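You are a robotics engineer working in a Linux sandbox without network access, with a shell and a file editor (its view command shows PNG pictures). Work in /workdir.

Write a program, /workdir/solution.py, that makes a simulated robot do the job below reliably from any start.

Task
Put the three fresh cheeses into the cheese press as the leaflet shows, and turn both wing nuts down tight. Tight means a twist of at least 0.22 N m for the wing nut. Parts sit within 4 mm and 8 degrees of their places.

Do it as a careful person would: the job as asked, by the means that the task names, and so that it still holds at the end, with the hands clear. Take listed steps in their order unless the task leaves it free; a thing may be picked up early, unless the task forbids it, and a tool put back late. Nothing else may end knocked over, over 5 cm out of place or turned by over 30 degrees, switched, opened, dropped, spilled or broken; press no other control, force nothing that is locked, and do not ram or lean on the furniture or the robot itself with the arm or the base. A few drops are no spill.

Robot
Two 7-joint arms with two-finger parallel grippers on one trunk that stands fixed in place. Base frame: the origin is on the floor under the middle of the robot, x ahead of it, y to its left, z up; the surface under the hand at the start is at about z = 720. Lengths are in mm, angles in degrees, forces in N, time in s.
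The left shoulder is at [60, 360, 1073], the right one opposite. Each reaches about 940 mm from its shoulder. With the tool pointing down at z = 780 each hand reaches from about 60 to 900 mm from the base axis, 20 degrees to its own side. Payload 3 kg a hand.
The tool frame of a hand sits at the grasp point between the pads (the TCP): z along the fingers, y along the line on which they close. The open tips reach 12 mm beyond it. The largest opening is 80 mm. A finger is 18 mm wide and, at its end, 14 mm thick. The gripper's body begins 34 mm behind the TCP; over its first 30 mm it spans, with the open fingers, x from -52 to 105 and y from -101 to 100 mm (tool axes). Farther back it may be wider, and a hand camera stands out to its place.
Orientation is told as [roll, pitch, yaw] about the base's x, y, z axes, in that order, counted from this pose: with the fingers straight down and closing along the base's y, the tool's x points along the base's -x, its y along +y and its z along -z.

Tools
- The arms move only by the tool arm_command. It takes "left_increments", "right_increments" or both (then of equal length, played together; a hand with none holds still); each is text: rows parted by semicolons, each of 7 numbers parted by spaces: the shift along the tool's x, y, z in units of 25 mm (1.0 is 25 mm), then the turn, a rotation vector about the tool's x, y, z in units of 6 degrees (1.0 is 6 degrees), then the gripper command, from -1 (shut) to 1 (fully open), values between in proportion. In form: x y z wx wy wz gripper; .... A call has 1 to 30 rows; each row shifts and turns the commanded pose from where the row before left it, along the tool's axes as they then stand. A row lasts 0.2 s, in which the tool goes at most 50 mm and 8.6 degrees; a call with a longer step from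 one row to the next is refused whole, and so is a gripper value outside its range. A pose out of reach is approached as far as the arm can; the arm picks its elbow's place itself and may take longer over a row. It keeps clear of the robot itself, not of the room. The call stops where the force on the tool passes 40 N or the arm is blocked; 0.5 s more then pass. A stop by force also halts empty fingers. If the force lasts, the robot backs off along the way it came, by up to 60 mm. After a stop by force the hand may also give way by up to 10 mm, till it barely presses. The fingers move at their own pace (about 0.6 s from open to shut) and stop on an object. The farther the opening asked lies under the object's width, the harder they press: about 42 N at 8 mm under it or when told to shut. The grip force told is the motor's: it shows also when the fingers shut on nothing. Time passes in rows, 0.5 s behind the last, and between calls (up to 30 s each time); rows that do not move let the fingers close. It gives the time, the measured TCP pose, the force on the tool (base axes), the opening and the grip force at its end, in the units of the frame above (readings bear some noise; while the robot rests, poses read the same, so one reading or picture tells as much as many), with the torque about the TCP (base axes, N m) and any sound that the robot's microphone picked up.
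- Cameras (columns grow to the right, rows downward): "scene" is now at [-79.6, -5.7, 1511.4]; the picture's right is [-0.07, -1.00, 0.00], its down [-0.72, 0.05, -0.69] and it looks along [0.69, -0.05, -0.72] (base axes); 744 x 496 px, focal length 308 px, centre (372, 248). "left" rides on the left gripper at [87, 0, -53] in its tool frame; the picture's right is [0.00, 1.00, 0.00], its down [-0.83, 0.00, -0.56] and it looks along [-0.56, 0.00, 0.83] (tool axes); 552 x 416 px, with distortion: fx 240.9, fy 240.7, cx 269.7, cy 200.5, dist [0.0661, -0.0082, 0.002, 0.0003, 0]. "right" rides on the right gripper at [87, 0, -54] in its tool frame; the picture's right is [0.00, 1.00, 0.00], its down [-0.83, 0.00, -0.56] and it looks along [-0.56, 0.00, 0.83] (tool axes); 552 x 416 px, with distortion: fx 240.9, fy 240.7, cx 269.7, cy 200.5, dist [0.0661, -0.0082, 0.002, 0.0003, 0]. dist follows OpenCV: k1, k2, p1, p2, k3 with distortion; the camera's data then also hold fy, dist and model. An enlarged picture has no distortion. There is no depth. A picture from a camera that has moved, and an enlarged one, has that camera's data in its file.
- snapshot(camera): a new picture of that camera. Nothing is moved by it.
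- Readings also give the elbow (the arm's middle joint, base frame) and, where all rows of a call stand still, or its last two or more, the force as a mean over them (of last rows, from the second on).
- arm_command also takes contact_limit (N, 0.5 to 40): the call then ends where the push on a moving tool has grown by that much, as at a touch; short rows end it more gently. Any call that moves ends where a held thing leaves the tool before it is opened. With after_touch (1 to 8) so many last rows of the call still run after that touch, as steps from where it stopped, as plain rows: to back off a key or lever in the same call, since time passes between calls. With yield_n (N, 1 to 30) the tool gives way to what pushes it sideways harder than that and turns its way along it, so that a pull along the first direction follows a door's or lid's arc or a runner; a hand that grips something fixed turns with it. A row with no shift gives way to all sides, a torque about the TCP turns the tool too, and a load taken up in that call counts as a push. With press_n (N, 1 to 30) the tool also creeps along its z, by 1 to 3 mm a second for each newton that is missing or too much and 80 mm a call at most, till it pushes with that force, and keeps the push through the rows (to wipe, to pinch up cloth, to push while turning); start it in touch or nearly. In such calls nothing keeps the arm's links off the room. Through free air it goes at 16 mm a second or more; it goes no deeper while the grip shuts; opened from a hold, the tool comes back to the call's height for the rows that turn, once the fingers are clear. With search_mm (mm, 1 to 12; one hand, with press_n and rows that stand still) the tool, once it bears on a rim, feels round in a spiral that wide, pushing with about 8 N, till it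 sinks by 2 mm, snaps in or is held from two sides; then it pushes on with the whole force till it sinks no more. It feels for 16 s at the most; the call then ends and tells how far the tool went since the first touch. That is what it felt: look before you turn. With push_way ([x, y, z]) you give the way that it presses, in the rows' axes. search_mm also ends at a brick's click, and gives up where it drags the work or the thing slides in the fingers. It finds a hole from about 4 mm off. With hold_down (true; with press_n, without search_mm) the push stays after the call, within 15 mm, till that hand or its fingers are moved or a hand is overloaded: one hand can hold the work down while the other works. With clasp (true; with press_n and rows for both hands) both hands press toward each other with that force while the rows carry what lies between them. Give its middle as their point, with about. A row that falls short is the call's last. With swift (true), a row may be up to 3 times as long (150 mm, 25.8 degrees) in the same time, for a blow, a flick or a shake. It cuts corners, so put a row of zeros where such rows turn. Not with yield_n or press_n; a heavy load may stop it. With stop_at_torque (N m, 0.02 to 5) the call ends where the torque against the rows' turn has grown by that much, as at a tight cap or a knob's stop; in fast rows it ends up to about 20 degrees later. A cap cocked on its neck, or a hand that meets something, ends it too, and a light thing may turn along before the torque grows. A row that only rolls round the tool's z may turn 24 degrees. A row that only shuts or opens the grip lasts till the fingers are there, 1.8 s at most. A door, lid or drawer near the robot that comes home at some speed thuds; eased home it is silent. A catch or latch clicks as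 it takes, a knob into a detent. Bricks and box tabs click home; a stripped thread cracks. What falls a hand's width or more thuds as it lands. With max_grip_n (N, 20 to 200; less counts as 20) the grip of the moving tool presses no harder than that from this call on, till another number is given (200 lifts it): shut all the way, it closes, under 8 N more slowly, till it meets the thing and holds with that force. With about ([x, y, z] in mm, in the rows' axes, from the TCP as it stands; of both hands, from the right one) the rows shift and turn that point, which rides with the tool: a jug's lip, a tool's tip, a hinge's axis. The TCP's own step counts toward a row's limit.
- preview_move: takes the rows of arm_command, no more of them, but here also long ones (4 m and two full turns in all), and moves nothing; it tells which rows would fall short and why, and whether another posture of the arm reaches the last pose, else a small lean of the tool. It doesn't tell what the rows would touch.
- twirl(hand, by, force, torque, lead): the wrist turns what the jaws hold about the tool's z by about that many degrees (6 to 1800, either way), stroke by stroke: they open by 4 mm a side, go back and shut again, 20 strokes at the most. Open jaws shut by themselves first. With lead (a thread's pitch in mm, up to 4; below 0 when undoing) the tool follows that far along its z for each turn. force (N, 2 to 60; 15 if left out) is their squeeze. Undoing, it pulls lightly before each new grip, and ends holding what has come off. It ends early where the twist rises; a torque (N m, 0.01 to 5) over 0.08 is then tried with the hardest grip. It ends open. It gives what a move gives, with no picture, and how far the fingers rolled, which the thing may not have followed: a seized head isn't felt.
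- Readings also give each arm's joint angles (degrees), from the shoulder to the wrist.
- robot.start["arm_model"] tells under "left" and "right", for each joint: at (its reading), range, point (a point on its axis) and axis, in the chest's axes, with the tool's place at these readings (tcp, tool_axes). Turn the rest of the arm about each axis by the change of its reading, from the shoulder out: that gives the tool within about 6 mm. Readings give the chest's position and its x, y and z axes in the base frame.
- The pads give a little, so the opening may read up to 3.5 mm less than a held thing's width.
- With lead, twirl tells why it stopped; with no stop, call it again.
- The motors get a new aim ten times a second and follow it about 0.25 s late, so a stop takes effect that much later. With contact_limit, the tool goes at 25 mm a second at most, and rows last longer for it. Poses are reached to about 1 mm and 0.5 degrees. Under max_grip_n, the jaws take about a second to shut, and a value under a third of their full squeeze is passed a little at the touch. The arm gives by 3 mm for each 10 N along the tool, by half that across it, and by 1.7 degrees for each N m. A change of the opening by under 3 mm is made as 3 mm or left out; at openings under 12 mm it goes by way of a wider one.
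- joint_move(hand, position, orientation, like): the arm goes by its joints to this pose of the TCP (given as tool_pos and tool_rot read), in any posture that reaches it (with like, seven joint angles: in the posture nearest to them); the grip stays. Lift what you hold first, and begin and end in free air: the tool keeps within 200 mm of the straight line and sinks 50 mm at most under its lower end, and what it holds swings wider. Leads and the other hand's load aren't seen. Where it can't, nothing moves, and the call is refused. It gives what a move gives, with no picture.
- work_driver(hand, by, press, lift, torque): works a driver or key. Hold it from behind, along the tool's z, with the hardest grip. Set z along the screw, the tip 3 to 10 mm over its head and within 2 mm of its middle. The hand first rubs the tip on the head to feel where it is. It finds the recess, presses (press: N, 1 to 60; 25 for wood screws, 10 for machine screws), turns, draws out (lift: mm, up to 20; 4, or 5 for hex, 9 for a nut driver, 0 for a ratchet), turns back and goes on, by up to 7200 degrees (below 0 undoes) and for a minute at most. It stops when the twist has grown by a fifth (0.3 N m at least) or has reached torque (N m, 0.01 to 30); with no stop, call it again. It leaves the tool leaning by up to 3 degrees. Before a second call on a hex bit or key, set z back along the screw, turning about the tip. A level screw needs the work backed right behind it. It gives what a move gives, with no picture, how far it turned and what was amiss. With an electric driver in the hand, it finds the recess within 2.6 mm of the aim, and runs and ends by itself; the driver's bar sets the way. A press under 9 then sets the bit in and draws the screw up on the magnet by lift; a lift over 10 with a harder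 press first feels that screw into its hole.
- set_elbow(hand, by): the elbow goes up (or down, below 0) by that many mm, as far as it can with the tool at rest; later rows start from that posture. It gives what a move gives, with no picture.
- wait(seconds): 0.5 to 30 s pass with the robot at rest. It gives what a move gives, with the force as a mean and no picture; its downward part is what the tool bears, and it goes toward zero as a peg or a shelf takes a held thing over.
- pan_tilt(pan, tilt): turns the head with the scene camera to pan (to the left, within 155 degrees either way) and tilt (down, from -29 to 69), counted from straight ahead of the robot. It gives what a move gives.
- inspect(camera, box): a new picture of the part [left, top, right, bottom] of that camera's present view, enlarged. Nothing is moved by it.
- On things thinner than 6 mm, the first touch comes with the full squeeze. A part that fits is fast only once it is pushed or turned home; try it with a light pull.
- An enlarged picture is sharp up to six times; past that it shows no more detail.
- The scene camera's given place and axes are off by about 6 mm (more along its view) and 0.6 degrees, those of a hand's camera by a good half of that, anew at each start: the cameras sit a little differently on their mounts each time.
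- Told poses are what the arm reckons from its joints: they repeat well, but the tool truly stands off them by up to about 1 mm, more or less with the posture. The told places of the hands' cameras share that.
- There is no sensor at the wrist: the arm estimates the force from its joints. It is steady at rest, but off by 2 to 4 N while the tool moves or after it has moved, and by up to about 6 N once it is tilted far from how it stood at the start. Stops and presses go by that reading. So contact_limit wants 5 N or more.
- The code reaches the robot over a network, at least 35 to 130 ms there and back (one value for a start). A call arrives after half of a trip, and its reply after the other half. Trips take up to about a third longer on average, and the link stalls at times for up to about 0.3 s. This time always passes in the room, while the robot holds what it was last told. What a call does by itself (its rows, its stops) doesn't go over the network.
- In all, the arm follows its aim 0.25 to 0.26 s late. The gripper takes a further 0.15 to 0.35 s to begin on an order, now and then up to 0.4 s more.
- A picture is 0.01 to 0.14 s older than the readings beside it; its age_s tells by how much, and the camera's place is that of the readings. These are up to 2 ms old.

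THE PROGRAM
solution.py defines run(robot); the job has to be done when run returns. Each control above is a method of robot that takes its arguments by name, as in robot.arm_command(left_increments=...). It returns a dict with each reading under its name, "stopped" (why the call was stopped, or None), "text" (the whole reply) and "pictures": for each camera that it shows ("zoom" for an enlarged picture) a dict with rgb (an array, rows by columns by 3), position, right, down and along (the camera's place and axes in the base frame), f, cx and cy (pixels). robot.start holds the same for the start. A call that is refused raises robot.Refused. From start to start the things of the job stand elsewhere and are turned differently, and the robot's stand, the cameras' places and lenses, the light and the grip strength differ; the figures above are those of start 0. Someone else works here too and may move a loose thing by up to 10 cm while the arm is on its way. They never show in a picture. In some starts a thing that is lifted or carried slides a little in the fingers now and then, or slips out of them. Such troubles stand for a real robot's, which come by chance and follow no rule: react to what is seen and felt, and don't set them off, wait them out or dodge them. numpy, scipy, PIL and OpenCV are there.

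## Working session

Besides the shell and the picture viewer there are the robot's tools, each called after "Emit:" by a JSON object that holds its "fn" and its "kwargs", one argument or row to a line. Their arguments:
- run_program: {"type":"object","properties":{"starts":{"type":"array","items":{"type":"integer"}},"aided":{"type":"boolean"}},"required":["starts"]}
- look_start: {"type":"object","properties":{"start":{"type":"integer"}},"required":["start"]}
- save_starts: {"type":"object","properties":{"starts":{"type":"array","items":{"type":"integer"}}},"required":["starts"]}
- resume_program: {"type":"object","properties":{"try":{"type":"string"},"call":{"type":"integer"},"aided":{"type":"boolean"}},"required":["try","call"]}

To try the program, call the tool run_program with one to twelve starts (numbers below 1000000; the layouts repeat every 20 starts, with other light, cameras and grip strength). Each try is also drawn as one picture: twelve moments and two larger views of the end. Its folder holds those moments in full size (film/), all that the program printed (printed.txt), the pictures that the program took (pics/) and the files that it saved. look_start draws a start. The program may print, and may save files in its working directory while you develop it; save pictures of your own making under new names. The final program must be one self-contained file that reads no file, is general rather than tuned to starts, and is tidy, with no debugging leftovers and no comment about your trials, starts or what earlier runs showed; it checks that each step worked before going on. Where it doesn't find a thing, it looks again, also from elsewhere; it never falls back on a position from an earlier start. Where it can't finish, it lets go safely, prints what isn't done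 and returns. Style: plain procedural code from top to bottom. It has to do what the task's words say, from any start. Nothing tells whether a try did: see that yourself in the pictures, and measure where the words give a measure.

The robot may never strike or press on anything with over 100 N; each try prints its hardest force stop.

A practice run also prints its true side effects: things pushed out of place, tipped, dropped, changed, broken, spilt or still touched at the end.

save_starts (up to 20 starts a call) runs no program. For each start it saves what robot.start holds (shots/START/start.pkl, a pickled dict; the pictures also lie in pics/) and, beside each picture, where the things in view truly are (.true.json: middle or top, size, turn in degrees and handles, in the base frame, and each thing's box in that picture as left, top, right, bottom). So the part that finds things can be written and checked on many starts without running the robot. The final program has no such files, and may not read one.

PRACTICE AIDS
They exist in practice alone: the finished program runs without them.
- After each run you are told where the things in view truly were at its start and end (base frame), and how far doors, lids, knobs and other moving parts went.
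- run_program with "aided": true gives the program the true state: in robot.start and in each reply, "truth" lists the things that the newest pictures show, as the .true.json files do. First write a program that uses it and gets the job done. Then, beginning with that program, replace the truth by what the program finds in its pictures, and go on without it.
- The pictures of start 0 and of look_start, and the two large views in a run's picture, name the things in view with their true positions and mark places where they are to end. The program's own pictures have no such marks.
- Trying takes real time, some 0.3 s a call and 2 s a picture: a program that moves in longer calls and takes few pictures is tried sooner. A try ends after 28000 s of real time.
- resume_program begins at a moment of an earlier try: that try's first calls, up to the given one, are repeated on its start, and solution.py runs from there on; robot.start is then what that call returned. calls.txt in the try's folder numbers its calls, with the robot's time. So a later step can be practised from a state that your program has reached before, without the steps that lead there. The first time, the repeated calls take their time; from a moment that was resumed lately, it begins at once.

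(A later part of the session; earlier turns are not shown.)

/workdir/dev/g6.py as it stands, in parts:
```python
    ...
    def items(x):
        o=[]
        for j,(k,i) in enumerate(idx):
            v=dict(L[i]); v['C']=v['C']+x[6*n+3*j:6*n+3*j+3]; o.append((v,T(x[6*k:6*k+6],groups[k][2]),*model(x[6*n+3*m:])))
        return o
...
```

View /workdir/start0/pics/000_scene.png

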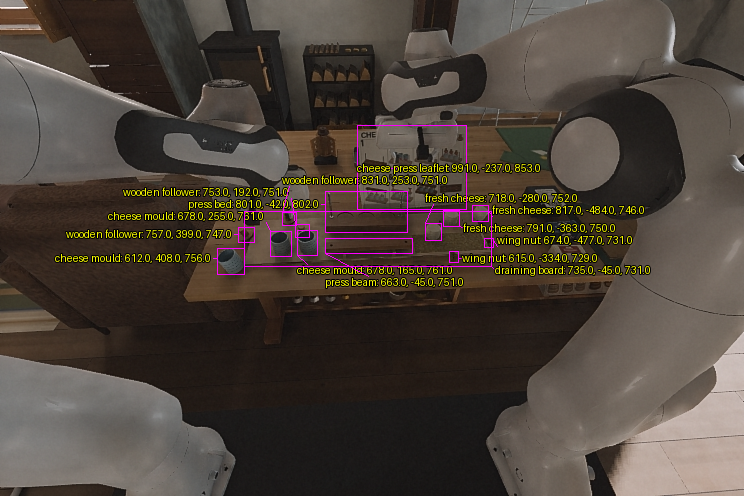

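```bash
cd /workdir; cat dev/e2.py; echo ------; cat dev/e4.py; echo -----; cat dev/g2.py; echo -----; cat dev/g6.py; echo ----; cat dev/g4.py; echo; cat dev/mont.py; head -40 all.txt; ls runs/002_start0/pics | head -30
```

```text
def tz(h,X,rad,tag):
    P,R=pose(h); return zoom(h,P+R@np.array(X,float),rad,tag)
def settle(h,P,R,n=2):
    for i in range(n):
        move(h,P,R); show(h,'  settle')
def run(robot):
    init(robot); S['scene']=robot.start['pictures']['scene']
    move('left',[560,330,1000],rpy2R([0,0,0])); move('right',[560,-300,1000],rpy2R([0,0,0]))
    for h in ('left','right'):
        for w in (80,50,20,0):
            grip(h,w,3); show(h,'w')
            if w==80:
                snap(h,'fing')
                tz(h,[0,50,-2],28,'fing'); tz(h,[0,-50,-2],28,'fing')
            else: tz(h,[0,0,0],{50:45,20:30,0:22}[w],'fing')
        grip(h,80,3)
    # mould
    move('left',[678,255,850]); settle('left',[678,255,782],rpy2R([0,0,0]))
    grip('left',0,1,max_grip_n=20); show('left','mould grip')
    move('left',[678,255,900]); show('left','lifted'); snap('left','held mould'); tz('left',[0,0,20],55,'held mould')
    move('left',[600,80,950]); 
    P,R=aim('right',[600,80,930],250,[0,-56,90]); move('right',P,R); show('right'); zoom('right',[600,80,930],48,'side mould')
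    zoom('right',[600,80,900],26,'side mould')
    move('left',[600,80,950],rpy2R([-25,0,0])); zoom('right',[600,70,930],48,'side mould')
    move('left',[678,255,900],rpy2R([0,0,0])); move('left',[678,255,782.5]); grip('left',80,3); move('left',[678,255,850])
    # follower
    move('left',[753,192,850],rpy2R([0,0,0])); settle('left',[753,192,762],rpy2R([0,0,0]))
    grip('left',0,1,max_grip_n=20); show('left','fol grip')
    move('left',[753,192,900]); snap('left','held fol'); tz('left',[0,0,15],45,'held fol')
    move('left',[600,80,950]); zoom('right',[600,80,935],32,'side fol')
    move('left',[600,80,950],rpy2R([-25,0,0])); zoom('right',[600,72,935],32,'side fol')
    move('left',[753,192,900],rpy2R([0,0,0])); move('left',[753,192,762.5]); grip('left',80,3); move('left',[753,192,900])
    move('left',[560,330,1000])
    # cheese
    move('right',[718,-280,900],rpy2R([0,0,0])); settle('right',[718,-280,764],rpy2R([0,0,0]))
    for w in (52,51,50,49):
        grip('right',58,3); grip('right',w,4); show('right','cheese %g'%w)
        move('right',[718,-280,784],step=10); r=call('wait',seconds=.5); show('right','  up')
        p=tz('right',[0,0,10],45,'held cheese'); print([t for t in p['truth'] if 'cheese' in t['name']])
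        move('right',[718,-280,764],step=10)
    move('right',[718,-280,900]); move('right',[600,-80,950]); show('right')
    P,R=aim('left',[600,-80,935],250,[0,-56,-90]); move('left',P,R); zoom('left',[600,-80,938],34,'side cheese')
    move('right',[718,-280,900]); move('right',[718,-280,764.5]); grip('right',80,3); move('right',[718,-280,850]); zoom('right',[718,-280,752],42,'after')
    dump()
------
def tz(h,X,rad,tag):
    P,R=pose(h); return zoom(h,P+R@np.array(X,float),rad,tag)
def tru(name):
    r=call('snapshot',camera='scene'); print('   truth',[(t['centre'],t['yaw'],t['tilt'],t['foot_top_z']) for t in r['truth'] if name in t['name']])
def run(robot):
    init(robot); S['scene']=robot.start['pictures']['scene']
    move('left',[560,200,950],rpy2R([0,0,0])); grip('left',40,3)
    P,R=aim('right',[560,200,1020],420,[0,-56,90]); move('right',P,R); zoom('right',[560,200,1030],125,'hand')
    move('left',[560,200,950],rpy2R([0,0,-90])); zoom('right',[560,200,1030],125,'hand')
    move('left',[560,200,950],rpy2R([0,0,90])); zoom('right',[560,200,1030],125,'hand')
    move('left',[560,200,950],rpy2R([-80,0,0])); zoom('right',[560,200,950],125,'hand')
    move('left',[520,450,1000],rpy2R([0,0,0]))
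    move('right',[600,-200,980],rpy2R([0,0,0]))
    r=robot.preview_move(right_increments='-12 0 0 0 0 0 1'); print({k:v for k,v in r.items() if k not in('truth','pictures')})
    r=robot.preview_move(right_increments='-2 0 0 0 0 0 1;0 0 0 0 0 30 1;0 0 0 0 0 -30 1'); print(r['text'])
    r=robot.preview_move(right_increments='-2 0 0 0 0 0 1'); print(r['text'])
    P,R=aim('right',[663,-130,750],230,[0,20,0]); move('right',P,R); zoom('right',[663,-130,750],70,'support')
    # tilted beam grip
    R=Rot.from_euler('y',-25,degrees=True).as_matrix()@rpy2R([0,0,90]); P=np.array([663,-45,752.])
    grip('right',50,3); move('right',P-R[:,2]*80,R); move('right',P,R,contact_limit=10); show('right')
    grip('right',0,1); show('right','grip'); tru('beam')
    move('right',P+[0,0,60],R); show('right','lift'); tru('beam'); call('wait',seconds=10); show('right'); tru('beam')
    Q,RQ=aim('left',[663,60,810],330,[0,-45,-90]); move('left',Q,RQ); zoom('left',[663,-45,810],50,'beam')
    move('left',[520,450,1000],rpy2R([0,0,0]))
    move('right',P,R,contact_limit=8); grip('right',50,3); move('right',P-R[:,2]*80,R); tru('beam')
    # drag the bed by its front wall
    R=rpy2R([0,0,88]); P=np.array([801-39.5,-41,768.])
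    move('right',P+[-30,0,80],R); grip('right',30,3); move('right',P+[0,0,30],R); move('right',P-[0,0,10],R,contact_limit=6); show('right','floor')
    P=pose('right')[0]+[0,0,2]; move('right',P,R); grip('right',0,1); show('right','bed grip')
    move('right',P+[-25,12,0],R,step=4); show('right','dragged'); tru('bed'); grip('right',30,3); move('right',P+[-25,12,60],R); tru('bed')
    dump()
-----
from g1 import *
def run(idx,poses,model,g,gp,Ls=(20,20,14,10,10,7,5,4,3,3,3),pp=(2,2,2,2,2,2)):
    n=len(idx)
    def items(x): return [(L[i],T(x[6*k:6*k+6],poses[k][1]),*model(x[6*n:])) for k,i in enumerate(idx)]
    x,ims,e=joint(items,np.r_[np.concatenate([list(p[0])+[0]*3 for p in poses]),g],np.r_[list(pp)*n,gp],Ls=Ls)
    print(model.__name__,'err',e); print(x[:6*n].reshape(-1,6)); print(x[6*n:]); return ims
def mould(g):
    r,ri,h,b=g
    ed=lambda eye:cat([ring(r,h),ring(ri,h),ring(ri,b),ring(r,0)]+flank(eye,r,0,h))
    def so(Q):
        a,z=rz(Q); return (z>.1)&(z<h-.1)&(a<r-.1)&((a>ri+.1)|(z<b-.1))
    return ed,so
def fol(g):
    r,t,rs,h,rt,c=g
    ed=lambda eye:cat([ring(r,0),ring(r,t),ring(rs,t,24),ring(rs,h-c,24),ring(rt,h,24)]+flank(eye,rs,t,h-c)+flank(eye,r,0,t,3))
    def so(Q):
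        a,z=rz(Q); return (z>.1)&(((z<t-.1)&(a<r-.1))|((z<h-.1)&(a<np.interp(z,[h-c,h],[rs,rt])-.1)))
    return ed,so
def box(a,b,z0,z1,n=(30,10,3)):
    o=[]
    for s in (1,-1):
        for z in (z0,z1): o+=[seg([s*a,-b,z],[s*a,b,z],n[0]),seg([-a,s*b,z],[a,s*b,z],n[1])]
        for t in (1,-1): o.append(seg([s*a,t*b,z0],[s*a,t*b,z1],n[2]))
    return o
def bed(g):
    a,b,h,r,sp,d,ry,rr,top,zt=g
    def ed(eye):
        o=box(a,b,0,h)
        for y in (-sp,0,sp): o+=[ring(r,h,40,(0,y)),ring(r,h-d,40,(0,y))]
        for y in (-ry,ry): o+=flank(eye,rr,zt,top-3,14,(0,y))+[ring(rr-1,top,12,(0,y))]
        return cat(o)
    def so(Q):
        x,y,z=np.moveaxis(Q,-1,0); y=np.abs(y)
        return ((np.abs(x)<a-.1)&(y<b-.1)&(z<h-.1)&((z<h-d-.1)|(np.hypot(x,np.minimum(y,np.abs(y-sp)))>r+.1)))|((np.hypot(x,y-ry)<rr-.2)&(z<top-.5))
    return ed,so
def beam(g):
    a,b,h,ry,r=g
    ed=lambda eye:cat(box(a,b,0,h,(100,10,6))+[ring(r,z,24,(0,y)) for z in (0,h) for y in (ry,-ry)])
    def so(Q):
        x,y,z=np.moveaxis(Q,-1,0); y=np.abs(y)
        return (np.abs(x)<a-.1)&(y<b-.1)&(z<h-.1)&(z>.1)&(np.hypot(x,y-ry)>r+.1)
    return ed,so
if __name__=='__main__':
    I=np.eye(3)
    ims=run([8,9,10,11],[([718,-280,732],I)]*4,cheese,[25.5,22.5,40,5,22.5,5],[.001,3,.01,3,3,3])
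    RA=Rot.from_rotvec([0,-np.radians(20),0]).as_matrix()@np.array([[1,0,0],[0,0,1],[0,-1,0.]])
    RB=Rot.from_rotvec([np.radians(10),0,0]).as_matrix()@np.array([[1,0,0],[0,0,1],[0,-1,0.]])
    ims+=run(range(8),[([615,-345,729],RA)]*4+[([674,-488,729],RB)]*4,nut,[9,11,4.3,1.8, 8.5,3., 17,5, 21,14, 19,22, 12.5,22, 7,11],[.001]+[.5]*15)
    mont(ims,4,'../a.png',False)
    ims=run([18,19,20],[([678,255,730],I)]*3,mould,[30,27,62,3],[.001,1,.01,3])
    ims+=run([21,22,23],[([753,192,730],I)]*3,fol,[26,8,12,42,11,1],[.001,2,2,.01,2,1])
    Rb=Rot.from_euler('z',-2,degrees=True).as_matrix()
    ims+=run([12,13,14,15],[([801,-42,730],Rb)]*4,bed,[48,148,28,31,76,5,127,4,144,100],[.001,.001,3,2,3,2,3,1,1,.01],Ls=(10,10,10,7,7,5,4,3,3,3),pp=[2,2,.3,.3,.3,1])
    ims+=run([16,17],[([663,-45,742],I)]*2,beam,[16,148,18,127,5],[.001,.001,.01,4,2],Ls=(30,30,20,14,10,7,5,4,3,3))
    mont(ims,4,'../b.png',False)
-----
from g2 import *
xf=pickle.load(open('fing.pkl','rb'))
HE={'left':xf[:6]+[1.05,0,-.4,0,0,0],'right':xf[6:12]+[1.05,0,-.4,0,0,0]}
L=[fix(view(p),HE[p['hand']]) if p['hand']!='scene' else None for p in pickle.load(open('../runs/003_start0/log.pkl','rb'))]
L+=[fix(view(p),HE[p['hand']]) for p in pickle.load(open('../runs/006_start0/log.pkl','rb'))[4:5]]
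def run(groups,model,g,gp,Ls=(20,20,14,10,10,7,5,4,3,3,3),pp=(2,2,2,2,2,2)):
    idx=[(k,i) for k,gr in enumerate(groups) for i in gr[0]]; n=len(groups); m=len(idx)
    def items(x):
        o=[]
        for j,(k,i) in enumerate(idx):
            v=dict(L[i]); v['C']=v['C']+x[6*n+3*j:6*n+3*j+3]; o.append((v,T(x[6*k:6*k+6],groups[k][2]),*model(x[6*n+3*m:])))
        return o
    x,ims,e=joint(items,np.r_[np.concatenate([list(p[1])+[0]*3 for p in groups]),np.zeros(3*m),g],np.r_[list(pp)*n,[.1]*3*m,gp],Ls=Ls)
    print(model.__name__,'err',e); print(x[:6*n].reshape(-1,6)); print(x[6*n:6*n+3*m].reshape(-1,3).T); print(x[6*n+3*m:]); return ims
def mould(g):
    r,ri,h,b,r0,c=g
    ed=lambda eye:cat([ring(r,h),ring(ri,h),ring(ri,b),ring(r,c),ring(r0,0)]+flank(eye,r,c,h))
    def so(Q):
        a,z=rz(Q); return (z>.1)&(z<h-.1)&(a<np.interp(z,[0,c],[r0,r])-.1)&((a>ri+.1)|(z<b-.1))
    return ed,so
def fol(g):
    r,t,rs,h,rt,c,c0=g
    ed=lambda eye:cat([ring(r,c0),ring(r,t),ring(rs,t,24),ring(rs,h-c,24),ring(rt,h,24)]+flank(eye,rs,t,h-c)+flank(eye,r,c0,t,3))
    def so(Q):
        a,z=rz(Q); return (z>.1)&(((z<t-.1)&(a<r-.1))|((z<h-.1)&(a<np.interp(z,[h-c,h],[rs,rt])-.1)))
    return ed,so
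I=np.eye(3)
ims=run([([8,9,10,11],[718,-280,732],I)],cheese,[25.5,22.5,40,4,22.5,4],[.1,.3,.1,.1,.1,.1])
RA=Rot.from_rotvec([0,-np.radians(20),0]).as_matrix()@np.array([[1,0,0],[0,0,1],[0,-1,0.]])
RB=Rot.from_rotvec([np.radians(10),0,0]).as_matrix()@Rot.from_rotvec([0,0,np.radians(3)]).as_matrix()@np.array([[1,0,0],[0,0,1],[0,-1,0.]])
ims=run([(range(4),[615,-345,729],RA),(range(4,8),[674,-488,729],RB)],nut,[9,11,4.3,1.8, 8.5,3., 17,5, 21,14, 19,22, 12.5,22, 7.5,11],[.02]+[.1]*15,Ls=(14,14,10,10,7,5,5,4,3,3,3,3))
ims+=run([([18,19,20],[678,255,730],I)],mould,[30,26.7,62,5,28,3],[.1,1,.1,3,.01,.2])[:1]
run([([21,22,23],[753,192,730],I)],fol,[26,10,12,42,11,1,3],[.1,.2,.2,.1,.2,.2,.2])
Rb=Rot.from_euler('z',-2,degrees=True).as_matrix()
ims+=run([([12,13,14,15],[801,-42,730],Rb)],bed,[48,148,30,31,78,6,129,4,144,100],[.1,.1,3,2,3,2,3,.01,.01,.01],Ls=(10,10,10,7,7,5,4,3,3,3),pp=[2,2,.3,.3,.3,1])[:2]
ims+=run([([16,17,26],[663,-45,742],I)],beam,[16,148,18,129,4.8],[.1,.001,.1,4,2],Ls=(20,20,14,10,7,5,4,3,3))[:1]
mont(ims,4,'../a.png',False,size=(470,354))
----
from fit0 import *
from mont import mont
np.set_printoptions(precision=2,suppress=True,linewidth=200)
HE=pickle.load(open('he.pkl','rb'))
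L=[fix(view(p),HE['005_start0','left']) for p in pickle.load(open('../runs/004_start0/log.pkl','rb'))[:6]]
def ray(v,uv):
    P,R=v['tool']; d=v['R']@[(uv[0]-v['cx'])/v['f'],(uv[1]-v['cy'])/v['f'],1]
    return R.T@(v['C']-P)-[0,v['width']/2,0],unit(R.T@d)
def line(a,b):
    a=np.array(a).reshape(2,2)/1.6; b=(np.array(b).reshape(2,2)-[883,0])/1.6
    (c2,d1),(_,d2)=ray(L[4],b[0]),ray(L[4],b[1]); n=np.cross(d1,d2); o=[]
    for q in a:
        c,d=ray(L[1],q); o.append(c+d*((c2-c)@n)/(d@n))
    return np.array(o)
E=[line((462,190,543,334),(1539,205,1573,358)),line((515,195,605,334),(1592,210,1634,359)),line((534,338,467,443),(1561,361,1534,470)),
   line((534,338,800,560),(1561,361,1752,585)),line((467,443,650,640),(1534,470,1652,648)),line((622,338,883,525),(1652,361,1766,475))]
A,B=E[0]; C=E[2][1]
E+=[np.array([[A[0],2,A[2]+.3],[A[0],12.5,A[2]+.3]]),np.array([[B[0],1,B[2]],[B[0],7,B[2]]]),np.array([[C[0],2,C[2]],[C[0],7,C[2]]])]
E=np.array(E); print(E.reshape(-1,6))
V=[];keys=list(HE)
for k,(run,h) in enumerate(keys):
    V+=[(k,view(p)) for p in pickle.load(open(f'../runs/{run}/log.pkl','rb')) if p['tag']=='fing' and p['hand']==h]
def fing(g,w):
    g=g.reshape(-1,2,3)+[0,w/2,0]
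    return (lambda eye:cat([seg(a*m,b*m,10) for a,b in g for m in ([1,1,1],[1,-1,1])])),(lambda Q:np.zeros(Q.shape[:-1],bool))
def items(x): return [(fix(v,x[6*k:6*k+6]),v['tool'],*fing(x[36:],v['width'])) for k,v in V]
x0=np.r_[np.concatenate([HE[k] for k in keys]),E.ravel()]
x,ims,e=joint(items,x0,np.r_[[2,2,2,.5,.5,.5]*6,[.3]*E.size],Ls=(14,14,10,10,7,5,4,3,3,3))
print(e); print(x[:36].reshape(6,6)); print((x-x0)[:36].reshape(6,6)); print(x[36:].reshape(-1,6))
pickle.dump(x,open('fing.pkl','wb'))
mont(ims[:4]+ims[12:20],4,'../a.png',False,size=(440,330))

import pickle,sys,numpy as np,cv2
def mont(ims,cols,out,gain=True,size=None):
    o=[]
    for im in ims:
        if gain:
            im=np.clip(im.astype(float)*(235/np.percentile(im,99.5)),0,255).astype(np.uint8)
        o.append(cv2.resize(im,size or (552,416),interpolation=cv2.INTER_AREA))
    while len(o)%cols: o.append(np.zeros_like(o[0]))
    cv2.imwrite(out,np.vstack([np.hstack(o[i:i+cols]) for i in range(0,len(o),cols)])[:,:,::-1])
if __name__=='__main__':
    L=pickle.load(open(sys.argv[1],'rb'))
    idx=eval(sys.argv[2])
    mont([L[i]['rgb'] for i in idx],int(sys.argv[3]),sys.argv[4])
===== 0 [488.9, 197.6, 1049.4] [0.0, 0.1, -0.1] [654.1, -165.7, 1087.6] [0.0, 0.0, -0.1] [-3.9, 46.0] [0.3, 0.1, 1072.8]
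   cheese mould [612.0, 408.0, 756.0] [60.0, 60.0, 62.0] 75.0 11 [717.0, 794.0]
   cheese mould [678.0, 165.0, 761.0] [60.0, 60.0, 62.0] -90.0 0 [730.0, 792.0]
   cheese mould [678.0, 255.0, 761.0] [60.0, 60.0, 62.0] -90.0 0 [730.0, 792.0]
   cheese press leaflet [991.0, -237.0, 853.0] [420.0, 193.0, 265.0] -86.0 0 [720.0, 985.0]
   draining board [735.0, -45.0, 731.0] [850.0, 224.0, 22.0] -90.0 0 [720.0, 742.0]
   fresh cheese [718.0, -280.0, 752.0] [51.0, 51.0, 40.0] -79.0 0 [732.0, 772.0]
   fresh cheese [791.0, -363.0, 750.0] [51.0, 51.0, 40.0] -157.0 0 [730.0, 770.0]
   fresh cheese [817.0, -484.0, 746.0] [51.0, 51.0, 40.0] 15.0 19 [717.0, 775.0]
   press beam [663.0, -45.0, 751.0] [296.0, 32.0, 18.0] -90.0 0 [742.0, 760.0]
   press bed [801.0, -42.0, 802.0] [296.0, 96.0, 144.0] 88.0 0 [730.0, 874.0]
   wing nut [615.0, -334.0, 729.0] [42.0, 18.0, 22.0] -179.0 90 [713.0, 744.0]
   wing nut [674.0, -477.0, 731.0] [42.0, 18.0, 22.0] -177.0 80 [720.0, 742.0]
   wooden follower [753.0, 192.0, 751.0] [52.0, 52.0, 42.0] -100.0 0 [730.0, 772.0]
   wooden follower [757.0, 399.0, 747.0] [52.0, 52.0, 42.0] 70.0 15 [718.0, 776.0]
   wooden follower [831.0, 253.0, 751.0] [52.0, 52.0, 42.0] -169.0 0 [730.0, 772.0]
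===== 1 [492.6, 413.2, 982.1] [0.0, 0.0, -0.1] [515.4, -120.0, 1066.4] [0.0, 0.0, -0.1] [9.0, 44.6] [0.2, 0.2, 1073.0]
   cheese mould [605.0, 475.0, 756.0] [60.0, 60.0, 62.0] 87.0 12 [719.0, 793.0]
   cheese mould [649.0, 306.0, 761.0] [60.0, 60.0, 62.0] -76.0 0 [730.0, 792.0]
   cheese mould [750.0, 481.0, 761.0] [60.0, 60.0, 62.0] -75.0 0 [730.0, 792.0]
   fresh cheese [583.0, -246.0, 745.0] [51.0, 51.0, 40.0] 116.0 15 [717.0, 773.0]
   fresh cheese [631.0, -122.0, 752.0] [51.0, 51.0, 40.0] 80.0 0 [732.0, 772.0]
   fresh cheese [663.0, -193.0, 752.0] [51.0, 51.0, 40.0] -92.0 0 [732.0, 772.0]
   press beam [657.0, 95.0, 751.0] [296.0, 32.0, 18.0] -92.0 0 [742.0, 760.0]
   press bed [779.0, 90.0, 802.0] [296.0, 96.0, 144.0] -92.0 0 [730.0, 874.0]
   wing nut [796.0, -307.0, 739.0] [42.0, 18.0, 22.0] 77.0 90 [730.0, 748.0]
   wing nut [843.0, -176.0, 729.0] [42.0, 18.0, 22.0] 83.0 90 [720.0, 738.0]
   wooden follower [657.0, 388.0, 751.0] [52.0, 52.0, 42.0] 79.0 0 [730.0, 772.0]
   wooden follower [743.0, 356.0, 751.0] [52.0, 52.0, 42.0] -35.0 0 [730.0, 772.0]
   wooden follower [838.0, 380.0, 751.0] [52.0, 52.0, 42.0] 0.0 0 [730.0, 772.0]
===== 2 [563.1, 327.0, 1012.8] [0.0, 0.0, 0.0] [520.3, -182.1, 1084.6] [0.0, 0.0, 0.0] [-0.9, 42.9] [0.0, 0.0, 1073.1]
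   cheese mould [669.0, 162.0, 761.0] [60.0, 60.0, 62.0] 19.0 0 [730.0, 792.0]
   cheese mould [671.0, 259.0, 761.0] [60.0, 60.0, 62.0] 164.0 0 [730.0, 792.0]
   cheese mould [839.0, 321.0, 757.0] [60.0, 60.0, 62.0] 6.0 14 [719.0, 795.0]
   draining board [719.0, -74.0, 731.0] [850.0, 224.0, 22.0] -88.0 0 [720.0, 742.0]
   fresh cheese [630.0, -331.0, 752.0] [51.0, 51.0, 40.0] -170.0 0 [732.0, 772.0]
   fresh cheese [722.0, -363.0, 752.0] [51.0, 51.0, 40.0] -86.0 4 [730.0, 774.0]
   fresh cheese [797.0, -289.0, 750.0] [51.0, 51.0, 40.0] 97.0 0 [730.0, 770.0]
   press beam [647.0, -76.0, 751.0] [296.0, 32.0, 18.0] -88.0 0 [742.0, 760.0]
   press bed [769.0, -72.0, 802.0] [296.0, 96.0, 144.0] -88.0 0 [730.0, 874.0]
000_left.json
000_left.png
000_right.json
000_right.png
000_scene.json
000_scene.png
003_scene.json
003_scene.png
004_zoom.json
004_zoom.png
005_zoom.json
005_zoom.png
006_zoom.json
006_zoom.png
007_zoom.json
007_zoom.png
009_right.json
009_right.png
010_zoom.json
010_zoom.png
```

```bash
cd /workdir; python3 - <<'E'
import pickle
for d in ['003_start0','004_start0','005_start0','005_start5','005_start13','006_start0']:
    L=pickle.load(open(f'runs/{d}/log.pkl','rb'))
    print(d,len(L),[(i,p['hand'][0],p['tag']) for i,p in enumerate(L)])
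s=pickle.load(open('shots/0/start.pkl','rb'))
print(s.keys()); print(s['arm_model']['right']); print({k:(v if k!='rgb' else v.shape) for k,v in s['pictures']['right'].items()})
E
```

```text
003_start0 26 [(0, 'r', 'nutA'), (1, 'r', 'nutA'), (2, 'r', 'nutA'), (3, 'r', 'nutA'), (4, 'r', 'nutB'), (5, 'r', 'nutB'), (6, 'r', 'nutB'), (7, 'r', 'nutB'), (8, 'r', 'cheese'), (9, 'r', 'cheese'), (10, 'r', 'cheese'), (11, 'r', 'cheese'), (12, 'r', 'rodR'), (13, 'r', 'rodR'), (14, 'r', 'bed'), (15, 'r', 'bed'), (16, 'r', 'hole'), (17, 'r', 'hole'), (18, 'l', 'mould'), (19, 'l', 'mould'), (20, 'l', 'mould'), (21, 'l', 'fol'), (22, 'l', 'fol'), (23, 'l', 'fol'), (24, 's', 'hand'), (25, 's', 'hand')]
004_start0 27 [(0, 'l', 'fing'), (1, 'l', 'fing'), (2, 'l', 'fing'), (3, 'l', 'fing'), (4, 'l', 'fing'), (5, 'l', 'fing'), (6, 'r', 'fing'), (7, 'r', 'fing'), (8, 'r', 'fing'), (9, 'r', 'fing'), (10, 'r', 'fing'), (11, 'r', 'fing'), (12, 'l', 'held mould'), (13, 'l', 'held mould'), (14, 'r', 'side mould'), (15, 'r', 'side mould'), (16, 'r', 'side mould'), (17, 'l', 'held fol'), (18, 'l', 'held fol'), (19, 'r', 'side fol'), (20, 'r', 'side fol'), (21, 'r', 'held cheese'), (22, 'r', 'held cheese'), (23, 'r', 'held cheese'), (24, 'r', 'held cheese'), (25, 'l', 'side cheese'), (26, 'r', 'after')]
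005_start0 34 [(0, 'l', 'fing'), (1, 'l', 'fing'), (2, 'l', 'fing'), (3, 'l', 'fing'), (4, 'l', 'ba'), (5, 'l', 'ba'), (6, 'l', 'ba'), (7, 'l', 'ba'), (8, 'l', 'ba'), (9, 'l', 'ba'), (10, 'l', 'ba'), (11, 'l', 'ba'), (12, 'l', 'ba'), (13, 'l', 'ba'), (14, 'l', 'ba'), (15, 'l', 'ba'), (16, 'l', 'ba'), (17, 'r', 'fing'), (18, 'r', 'fing'), (19, 'r', 'fing'), (20, 'r', 'fing'), (21, 'r', 'ba'), (22, 'r', 'ba'), (23, 'r', 'ba'), (24, 'r', 'ba'), (25, 'r', 'ba'), (26, 'r', 'ba'), (27, 'r', 'ba'), (28, 'r', 'ba'), (29, 'r', 'ba'), (30, 'r', 'ba'), (31, 'r', 'ba'), (32, 'r', 'ba'), (33, 'r', 'ba')]
005_start5 34 [(0, 'l', 'fing'), (1, 'l', 'fing'), (2, 'l', 'fing'), (3, 'l', 'fing'), (4, 'l', 'ba'), (5, 'l', 'ba'), (6, 'l', 'ba'), (7, 'l', 'ba'), (8, 'l', 'ba'), (9, 'l', 'ba'), (10, 'l', 'ba'), (11, 'l', 'ba'), (12, 'l', 'ba'), (13, 'l', 'ba'), (14, 'l', 'ba'), (15, 'l', 'ba'), (16, 'l', 'ba'), (17, 'r', 'fing'), (18, 'r', 'fing'), (19, 'r', 'fing'), (20, 'r', 'fing'), (21, 'r', 'ba'), (22, 'r', 'ba'), (23, 'r', 'ba'), (24, 'r', 'ba'), (25, 'r', 'ba'), (26, 'r', 'ba'), (27, 'r', 'ba'), (28, 'r', 'ba'), (29, 'r', 'ba'), (30, 'r', 'ba'), (31, 'r', 'ba'), (32, 'r', 'ba'), (33, 'r', 'ba')]
005_start13 34 [(0, 'l', 'fing'), (1, 'l', 'fing'), (2, 'l', 'fing'), (3, 'l', 'fing'), (4, 'l', 'ba'), (5, 'l', 'ba'), (6, 'l', 'ba'), (7, 'l', 'ba'), (8, 'l', 'ba'), (9, 'l', 'ba'), (10, 'l', 'ba'), (11, 'l', 'ba'), (12, 'l', 'ba'), (13, 'l', 'ba'), (14, 'l', 'ba'), (15, 'l', 'ba'), (16, 'l', 'ba'), (17, 'r', 'fing'), (18, 'r', 'fing'), (19, 'r', 'fing'), (20, 'r', 'fing'), (21, 'r', 'ba'), (22, 'r', 'ba'), (23, 'r', 'ba'), (24, 'r', 'ba'), (25, 'r', 'ba'), (26, 'r', 'ba'), (27, 'r', 'ba'), (28, 'r', 'ba'), (29, 'r', 'ba'), (30, 'r', 'ba'), (31, 'r', 'ba'), (32, 'r', 'ba'), (33, 'r', 'ba')]
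006_start0 6 [(0, 'r', 'hand'), (1, 'r', 'hand'), (2, 'r', 'hand'), (3, 'r', 'hand'), (4, 'r', 'support'), (5, 'l', 'beam')]
dict_keys(['stopped', 'text', 't', 'left_tool_pos', 'left_tool_rot', 'left_wrist_force', 'left_moment', 'left_gripper_width', 'left_finger_force', 'left_joint angles', 'left_elbow', 'right_tool_pos', 'right_tool_rot', 'right_wrist_force', 'right_moment', 'right_gripper_width', 'right_finger_force', 'right_joint angles', 'right_elbow', 'chest position', 'chest axes', 'head pan, tilt', 'pictures', 'arm_model'])
{'at': [14.4, 12.82, 4.11, 99.35, -0.98, 67.86, 18.82], 'range': [[-164.0, 164.0], [-99.0, 99.0], [-164.0, 164.0], [6.0, 174.0], [-164.0, 164.0], [-33.0, 179.0], [-209.0, 119.0]], 'point': [[60.0, -360.0, 0.0], [60.0, -360.0, 0.0], [127.9, -342.6, 308.1], [204.2, -316.9, 289.9], [570.8, -193.8, 221.6], [570.8, -193.8, 221.6], [654.1, -165.5, 114.6]], 'axis': [[0.0, 0.0, 1.0], [-0.2486, 0.9686, 0.0], [0.2149, 0.0552, 0.9751], [-0.3156, 0.9488, 0.0159], [0.877, 0.2981, -0.3768], [-0.3218, 0.9468, 0.0], [0.0, 0.0, -1.0]], 'slides': [False, False, False, False, False, False, False], 'tcp': [654.1, -165.4, 14.6], 'tool_axes': [[-1.0, 0.0008, 0.0], [0.0008, 1.0, 0.0], [0.0, 0.0, -1.0]]}
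{'position': array([ 567.6, -165.9, 1141.3]), 'right': array([-4.e-04,  1.e+00, -2.e-04]), 'down': array([8.270e-01, 4.000e-04, 5.621e-01]), 'along': array([ 5.621e-01,  1.000e-04, -8.270e-01]), 'f': 240.9, 'cx': 269.7, 'cy': 200.5, 'fy': 240.7, 'dist': array([ 0.0661, -0.0082,  0.002 ,  0.0003,  0.    ]), 'model': 'radial', 'age_s': 0.096, 'rgb': (416, 552, 3)}
```

```bash
cd /workdir; python3 dev/mont.py runs/003_start0/log.pkl "[0,1,2,3,4,5,8,9,12,13,14,16,18,19,21,22]" 4 a.png; python3 - <<'E'
import cv2
ims=[cv2.imread(f'/workdir/runs/002_start0/pics/00{i}_zoom.png') for i in (4,5,6,7)]
import numpy as np
cv2.imwrite('/workdir/b.png',np.vstack([np.hstack(ims[:2]),np.hstack(ims[2:])]))
E
```

```text
(no output)
```

View /workdir/a.png

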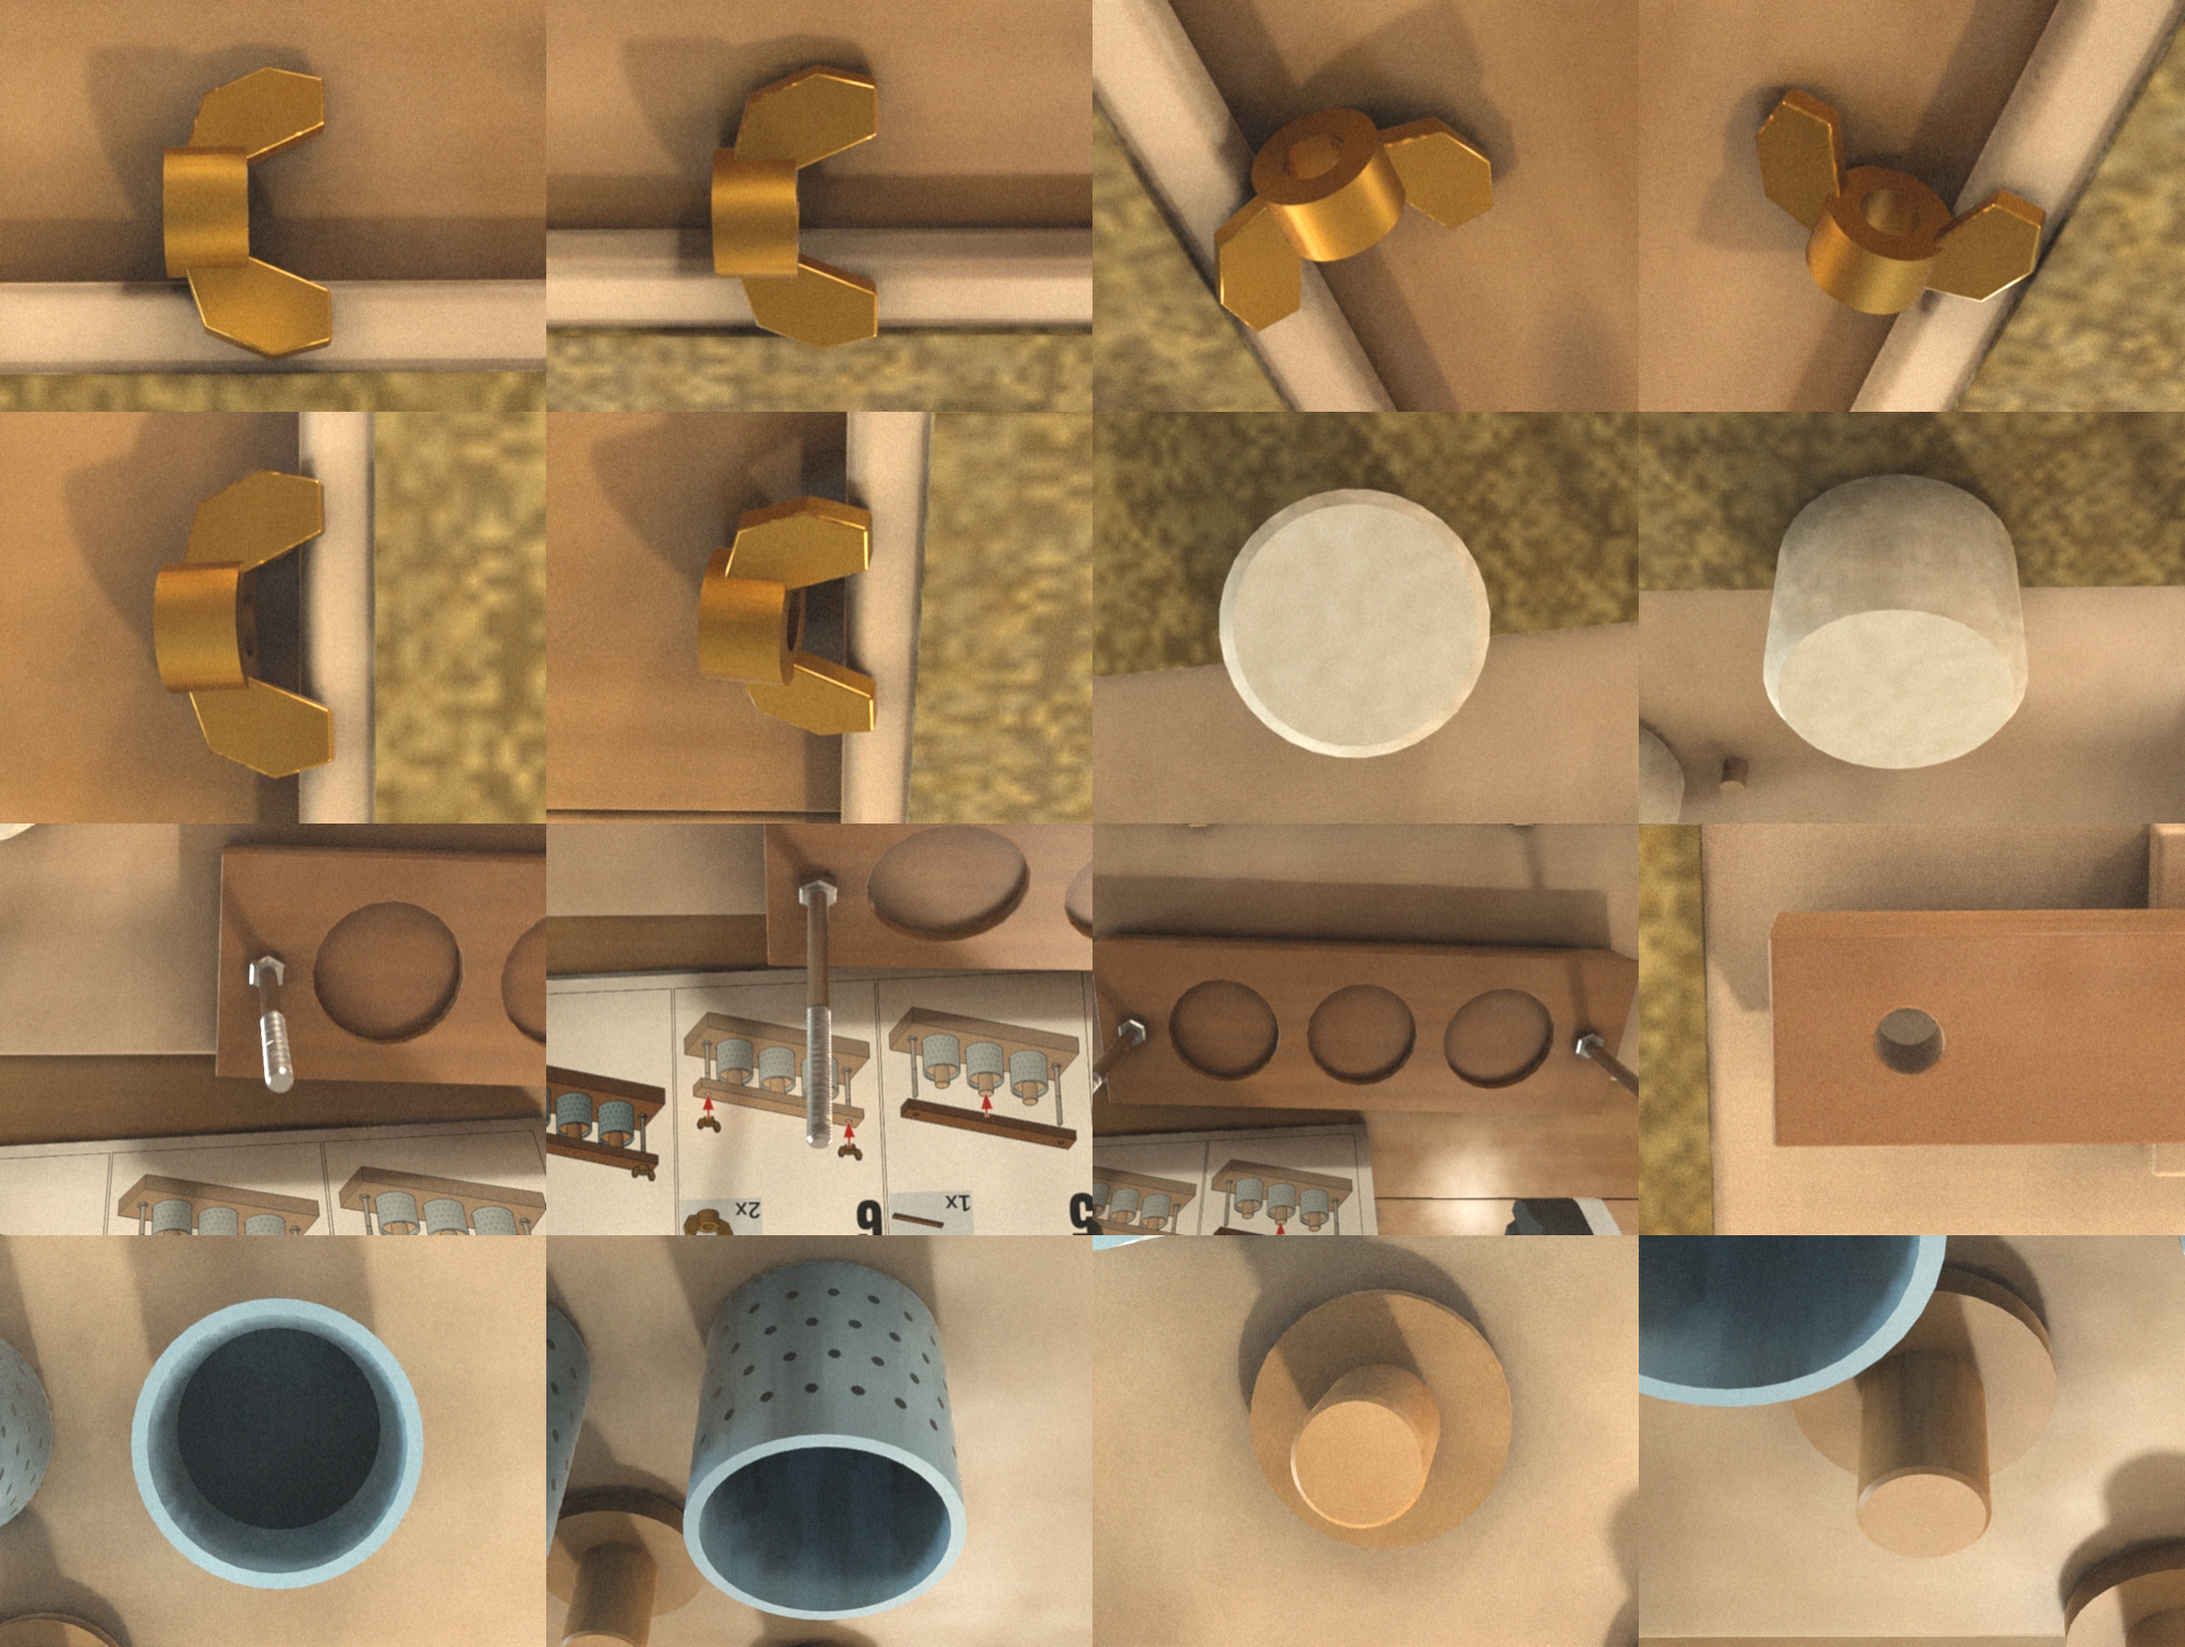

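View /workdir/b.png

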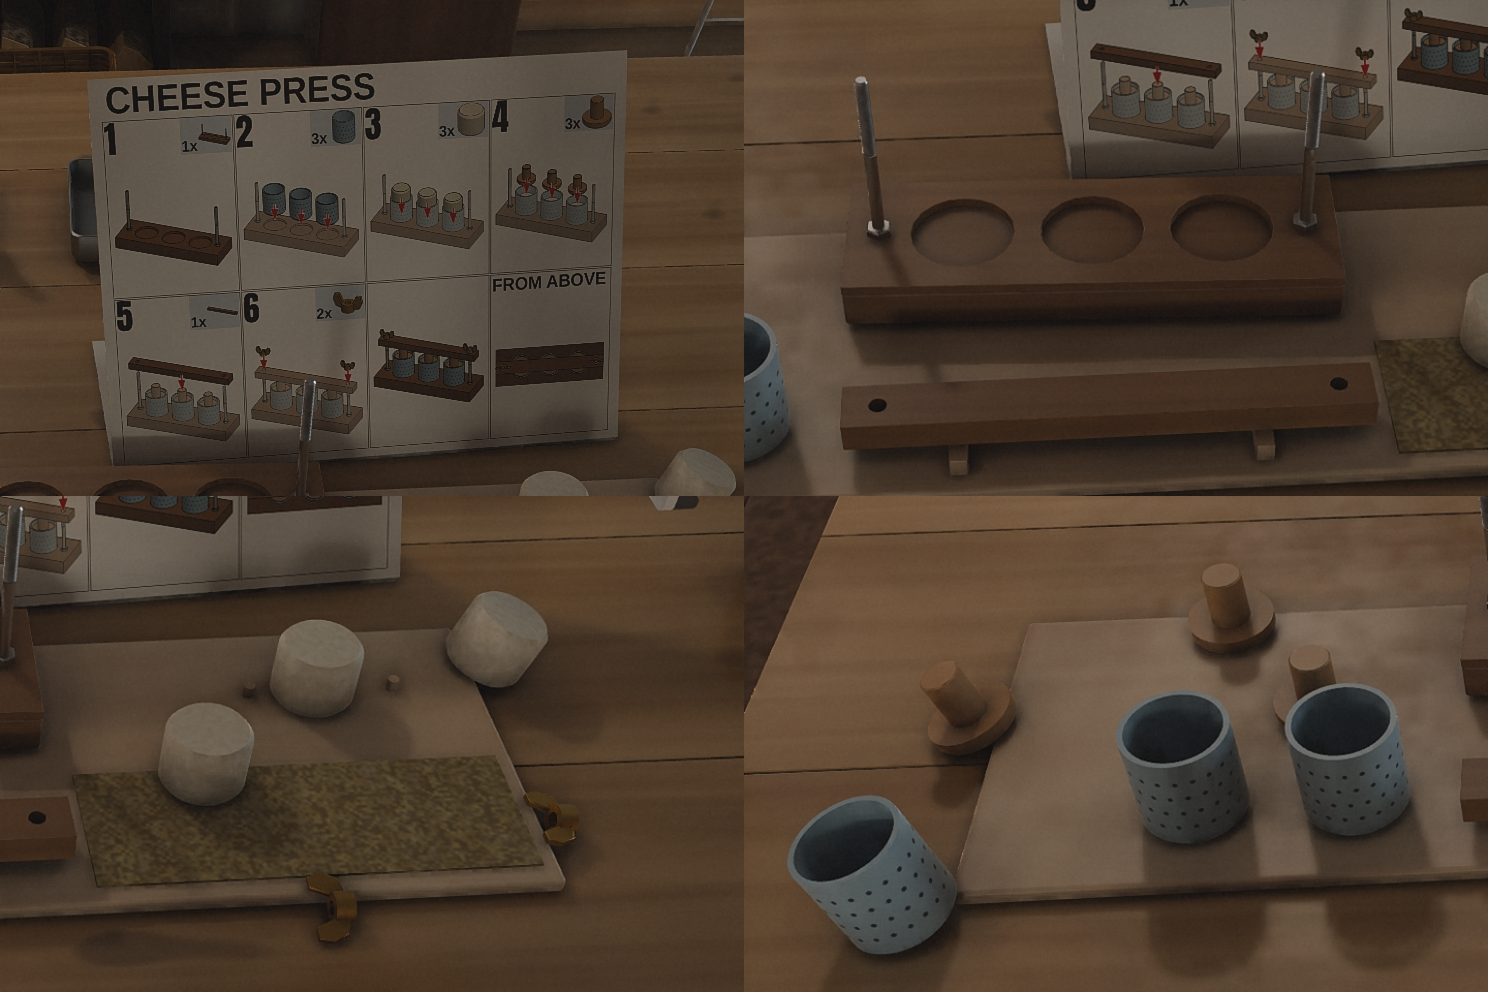

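```bash
cd /workdir; cat > dev/truth.py <<'E'
import re,ast,numpy as np
def layouts():
    L=[]
    for l in open('/workdir/all.txt'):
        if l.startswith('====='): L.append([]); continue
        m=re.match(r'\s+([a-z ]+) (\[.*?\]) (\[.*?\]) (\S+) (\S+) (\[.*?\])',l)
        L[-1].append(dict(name=m[1],centre=ast.literal_eval(m[2]),size=ast.literal_eval(m[3]),yaw=float(m[4]),tilt=float(m[5]),foot_top_z=ast.literal_eval(m[6])))
    return L
E
python3 - <<'E'
import sys; sys.path.insert(0,'dev')
from truth import *
np.set_printoptions(precision=0,suppress=True,linewidth=200)
for i,L in enumerate(layouts()):
    g=lambda n:[t for t in L if n in t['name']]
    b=g('bed')[0]; a=np.radians((b['yaw']+180)%180-90); c=np.array(b['centre'][:2]); R=np.array([[np.cos(a),-np.sin(a)],[np.sin(a),np.cos(a)]])
    d=lambda y,s:np.linalg.norm(c+R@[0,y]-[60,360*s])
    loc=lambda t:(np.array(t['centre'][:2])-c)@R
    lf=g('leaflet'); bm=g('beam'); bd=g('draining')
    print(i,c,round(np.degrees(a)),'rods L',int(d(128,1)),int(d(128,-1)),'R',int(d(-128,-1)),'rec fromL',int(d(-78,1)),'fromR',int(d(78,-1)),'beam',[loc(t) for t in bm],'leaf',[(loc(t),round((t['yaw']+180)%180-90-np.degrees(a))) for t in lf],'nuts',[(loc(t),int(t['yaw']),int(t['tilt']),int(t['centre'][2])) for t in g('nut')])
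E
```

```text
0 [801. -42.] -2 rods L 794 868 R 760 rec fromL 880 fromR 842 beam [array([-138.,   -8.])] leaf [(array([ 197., -188.]), 6)] nuts [(array([-176., -298.]), -179, 90, 729), (array([-112., -439.]), -177, 80, 731)]
1 [779.  90.] -2 rods L 737 925 R 783 rec fromL 796 fromR 894 beam [array([-122.,    1.])] leaf [] nuts [(array([  31., -396.]), 77, 90, 739), (array([  73., -264.]), 83, 90, 729)]
2 [769. -72.] 2 rods L 767 818 R 731 rec fromL 875 fromR 795 beam [array([-122.,    0.])] leaf [] nuts [(array([  42., -323.]), 162, 90, 739), (array([  42., -397.]), -120, 90, 739)]
3 [754.  44.] 0 rods L 719 874 R 746 rec fromL 798 fromR 844 beam [array([-122.,   -1.])] leaf [] nuts [(array([  48., -209.]), 125, 90, 739), (array([  78., -394.]), -102, 90, 729)]
4 [820. -90.] 0 rods L 825 857 R 773 rec fromL 925 fromR 835 beam [array([-122.,    0.])] leaf [] nuts [(array([-183., -413.]), 95, 90, 729), (array([ -37., -273.]), 17, 90, 739)]
5 [747. -41.] -3 rods L 745 825 R 706 rec fromL 834 fromR 796 beam [array([-122.,   -1.])] leaf [] nuts [(array([ -66., -367.]), 69, 90, 741), (array([  73., -311.]), -171, 88, 729)]
6 [772.  47.] 0 rods L 735 890 R 764 rec fromL 812 fromR 861 beam [array([-122.,    0.])] leaf [] nuts [(array([-169., -314.]), 125, 87, 729), (array([  21., -443.]), -26, 90, 729)]
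7 [758. -12.] -7 rods L 754 857 R 717 rec fromL 822 fromR 825 beam [array([-109.,  -57.])] leaf [(array([228., -79.]), 1)] nuts [(array([  12., -474.]), 157, 78, 731), (array([  -8., -265.]), 86, 122, 738)]
8 [782. -20.] 1 rods L 762 858 R 754 rec fromL 856 fromR 833 beam [array([-122.,   -1.])] leaf [(array([ 270., -132.]), -9)] nuts [(array([ -83., -356.]), 115, 90, 741), (array([ -76., -284.]), -52, 90, 741)]
9 [749. -53.] -4 rods L 753 822 R 703 rec fromL 841 fromR 793 beam [array([-102.,    6.])] leaf [] nuts [(array([  52., -397.]), 175, 90, 739), (array([ 101., -340.]), -129, 90, 739)]
10 [ 816. -109.] -2 rods L 833 849 R 761 rec fromL 930 fromR 826 beam [array([-122.,   -0.])] leaf [] nuts [(array([-127., -445.]), -46, 90, 729), (array([  40., -196.]), -40, 90, 739)]
11 [760. -58.] 1 rods L 755 819 R 723 rec fromL 859 fromR 795 beam [array([-122.,    0.])] leaf [] nuts [(array([ -51., -419.]), -39, 90, 738), (array([  71., -228.]), -154, 88, 729)]
12 [771. -71.] 2 rods L 768 820 R 733 rec fromL 876 fromR 797 beam [array([-122.,   35.])] leaf [] nuts [(array([-174., -406.]), -159, 90, 729), (array([ -66., -271.]), -144, 90, 739)]
13 [775.  56.] 0 rods L 736 898 R 770 rec fromL 810 fromR 869 beam [array([-122.,    0.])] leaf [] nuts [(array([-186., -299.]), -171, 90, 729), (array([  37., -410.]), 161, 90, 739)]
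14 [775. -70.] 2 rods L 772 824 R 737 rec fromL 879 fromR 801 beam [array([-122.,   -1.])] leaf [] nuts [(array([-159., -339.]), -158, 135, 736), (array([  27., -314.]), 39, 90, 739)]
15 [778.   6.] 0 rods L 752 871 R 756 rec fromL 837 fromR 844 beam [array([-122.,    0.])] leaf [] nuts [(array([ -47., -379.]), -126, 90, 739), (array([  54., -208.]), -53, 90, 739)]
16 [741.  10.] 2 rods L 712 840 R 726 rec fromL 806 fromR 812 beam [array([-122.,    0.])] leaf [] nuts [(array([ -92., -453.]), -10, 90, 729), (array([  69., -311.]), -104, 89, 729)]
17 [774.  -7.] 3 rods L 746 855 R 755 rec fromL 844 fromR 830 beam [array([-122.,   -1.])] leaf [] nuts [(array([-176., -292.]), -161, 90, 729), (array([ -91., -347.]), -74, 90, 741)]
18 [ 758. -147.] 0 rods L 794 776 R 703 rec fromL 910 fromR 756 beam [array([-122.,    1.])] leaf [] nuts [(array([ -80., -450.]), 14, 90, 729), (array([  71., -350.]), 2, 91, 729)]
19 [770.  10.] 0 rods L 743 867 R 750 rec fromL 829 fromR 839 beam [array([-122.,    0.])] leaf [] nuts [(array([-115., -216.]), -114, 90, 741), (array([ -49., -214.]), -72, 90, 739)]
```

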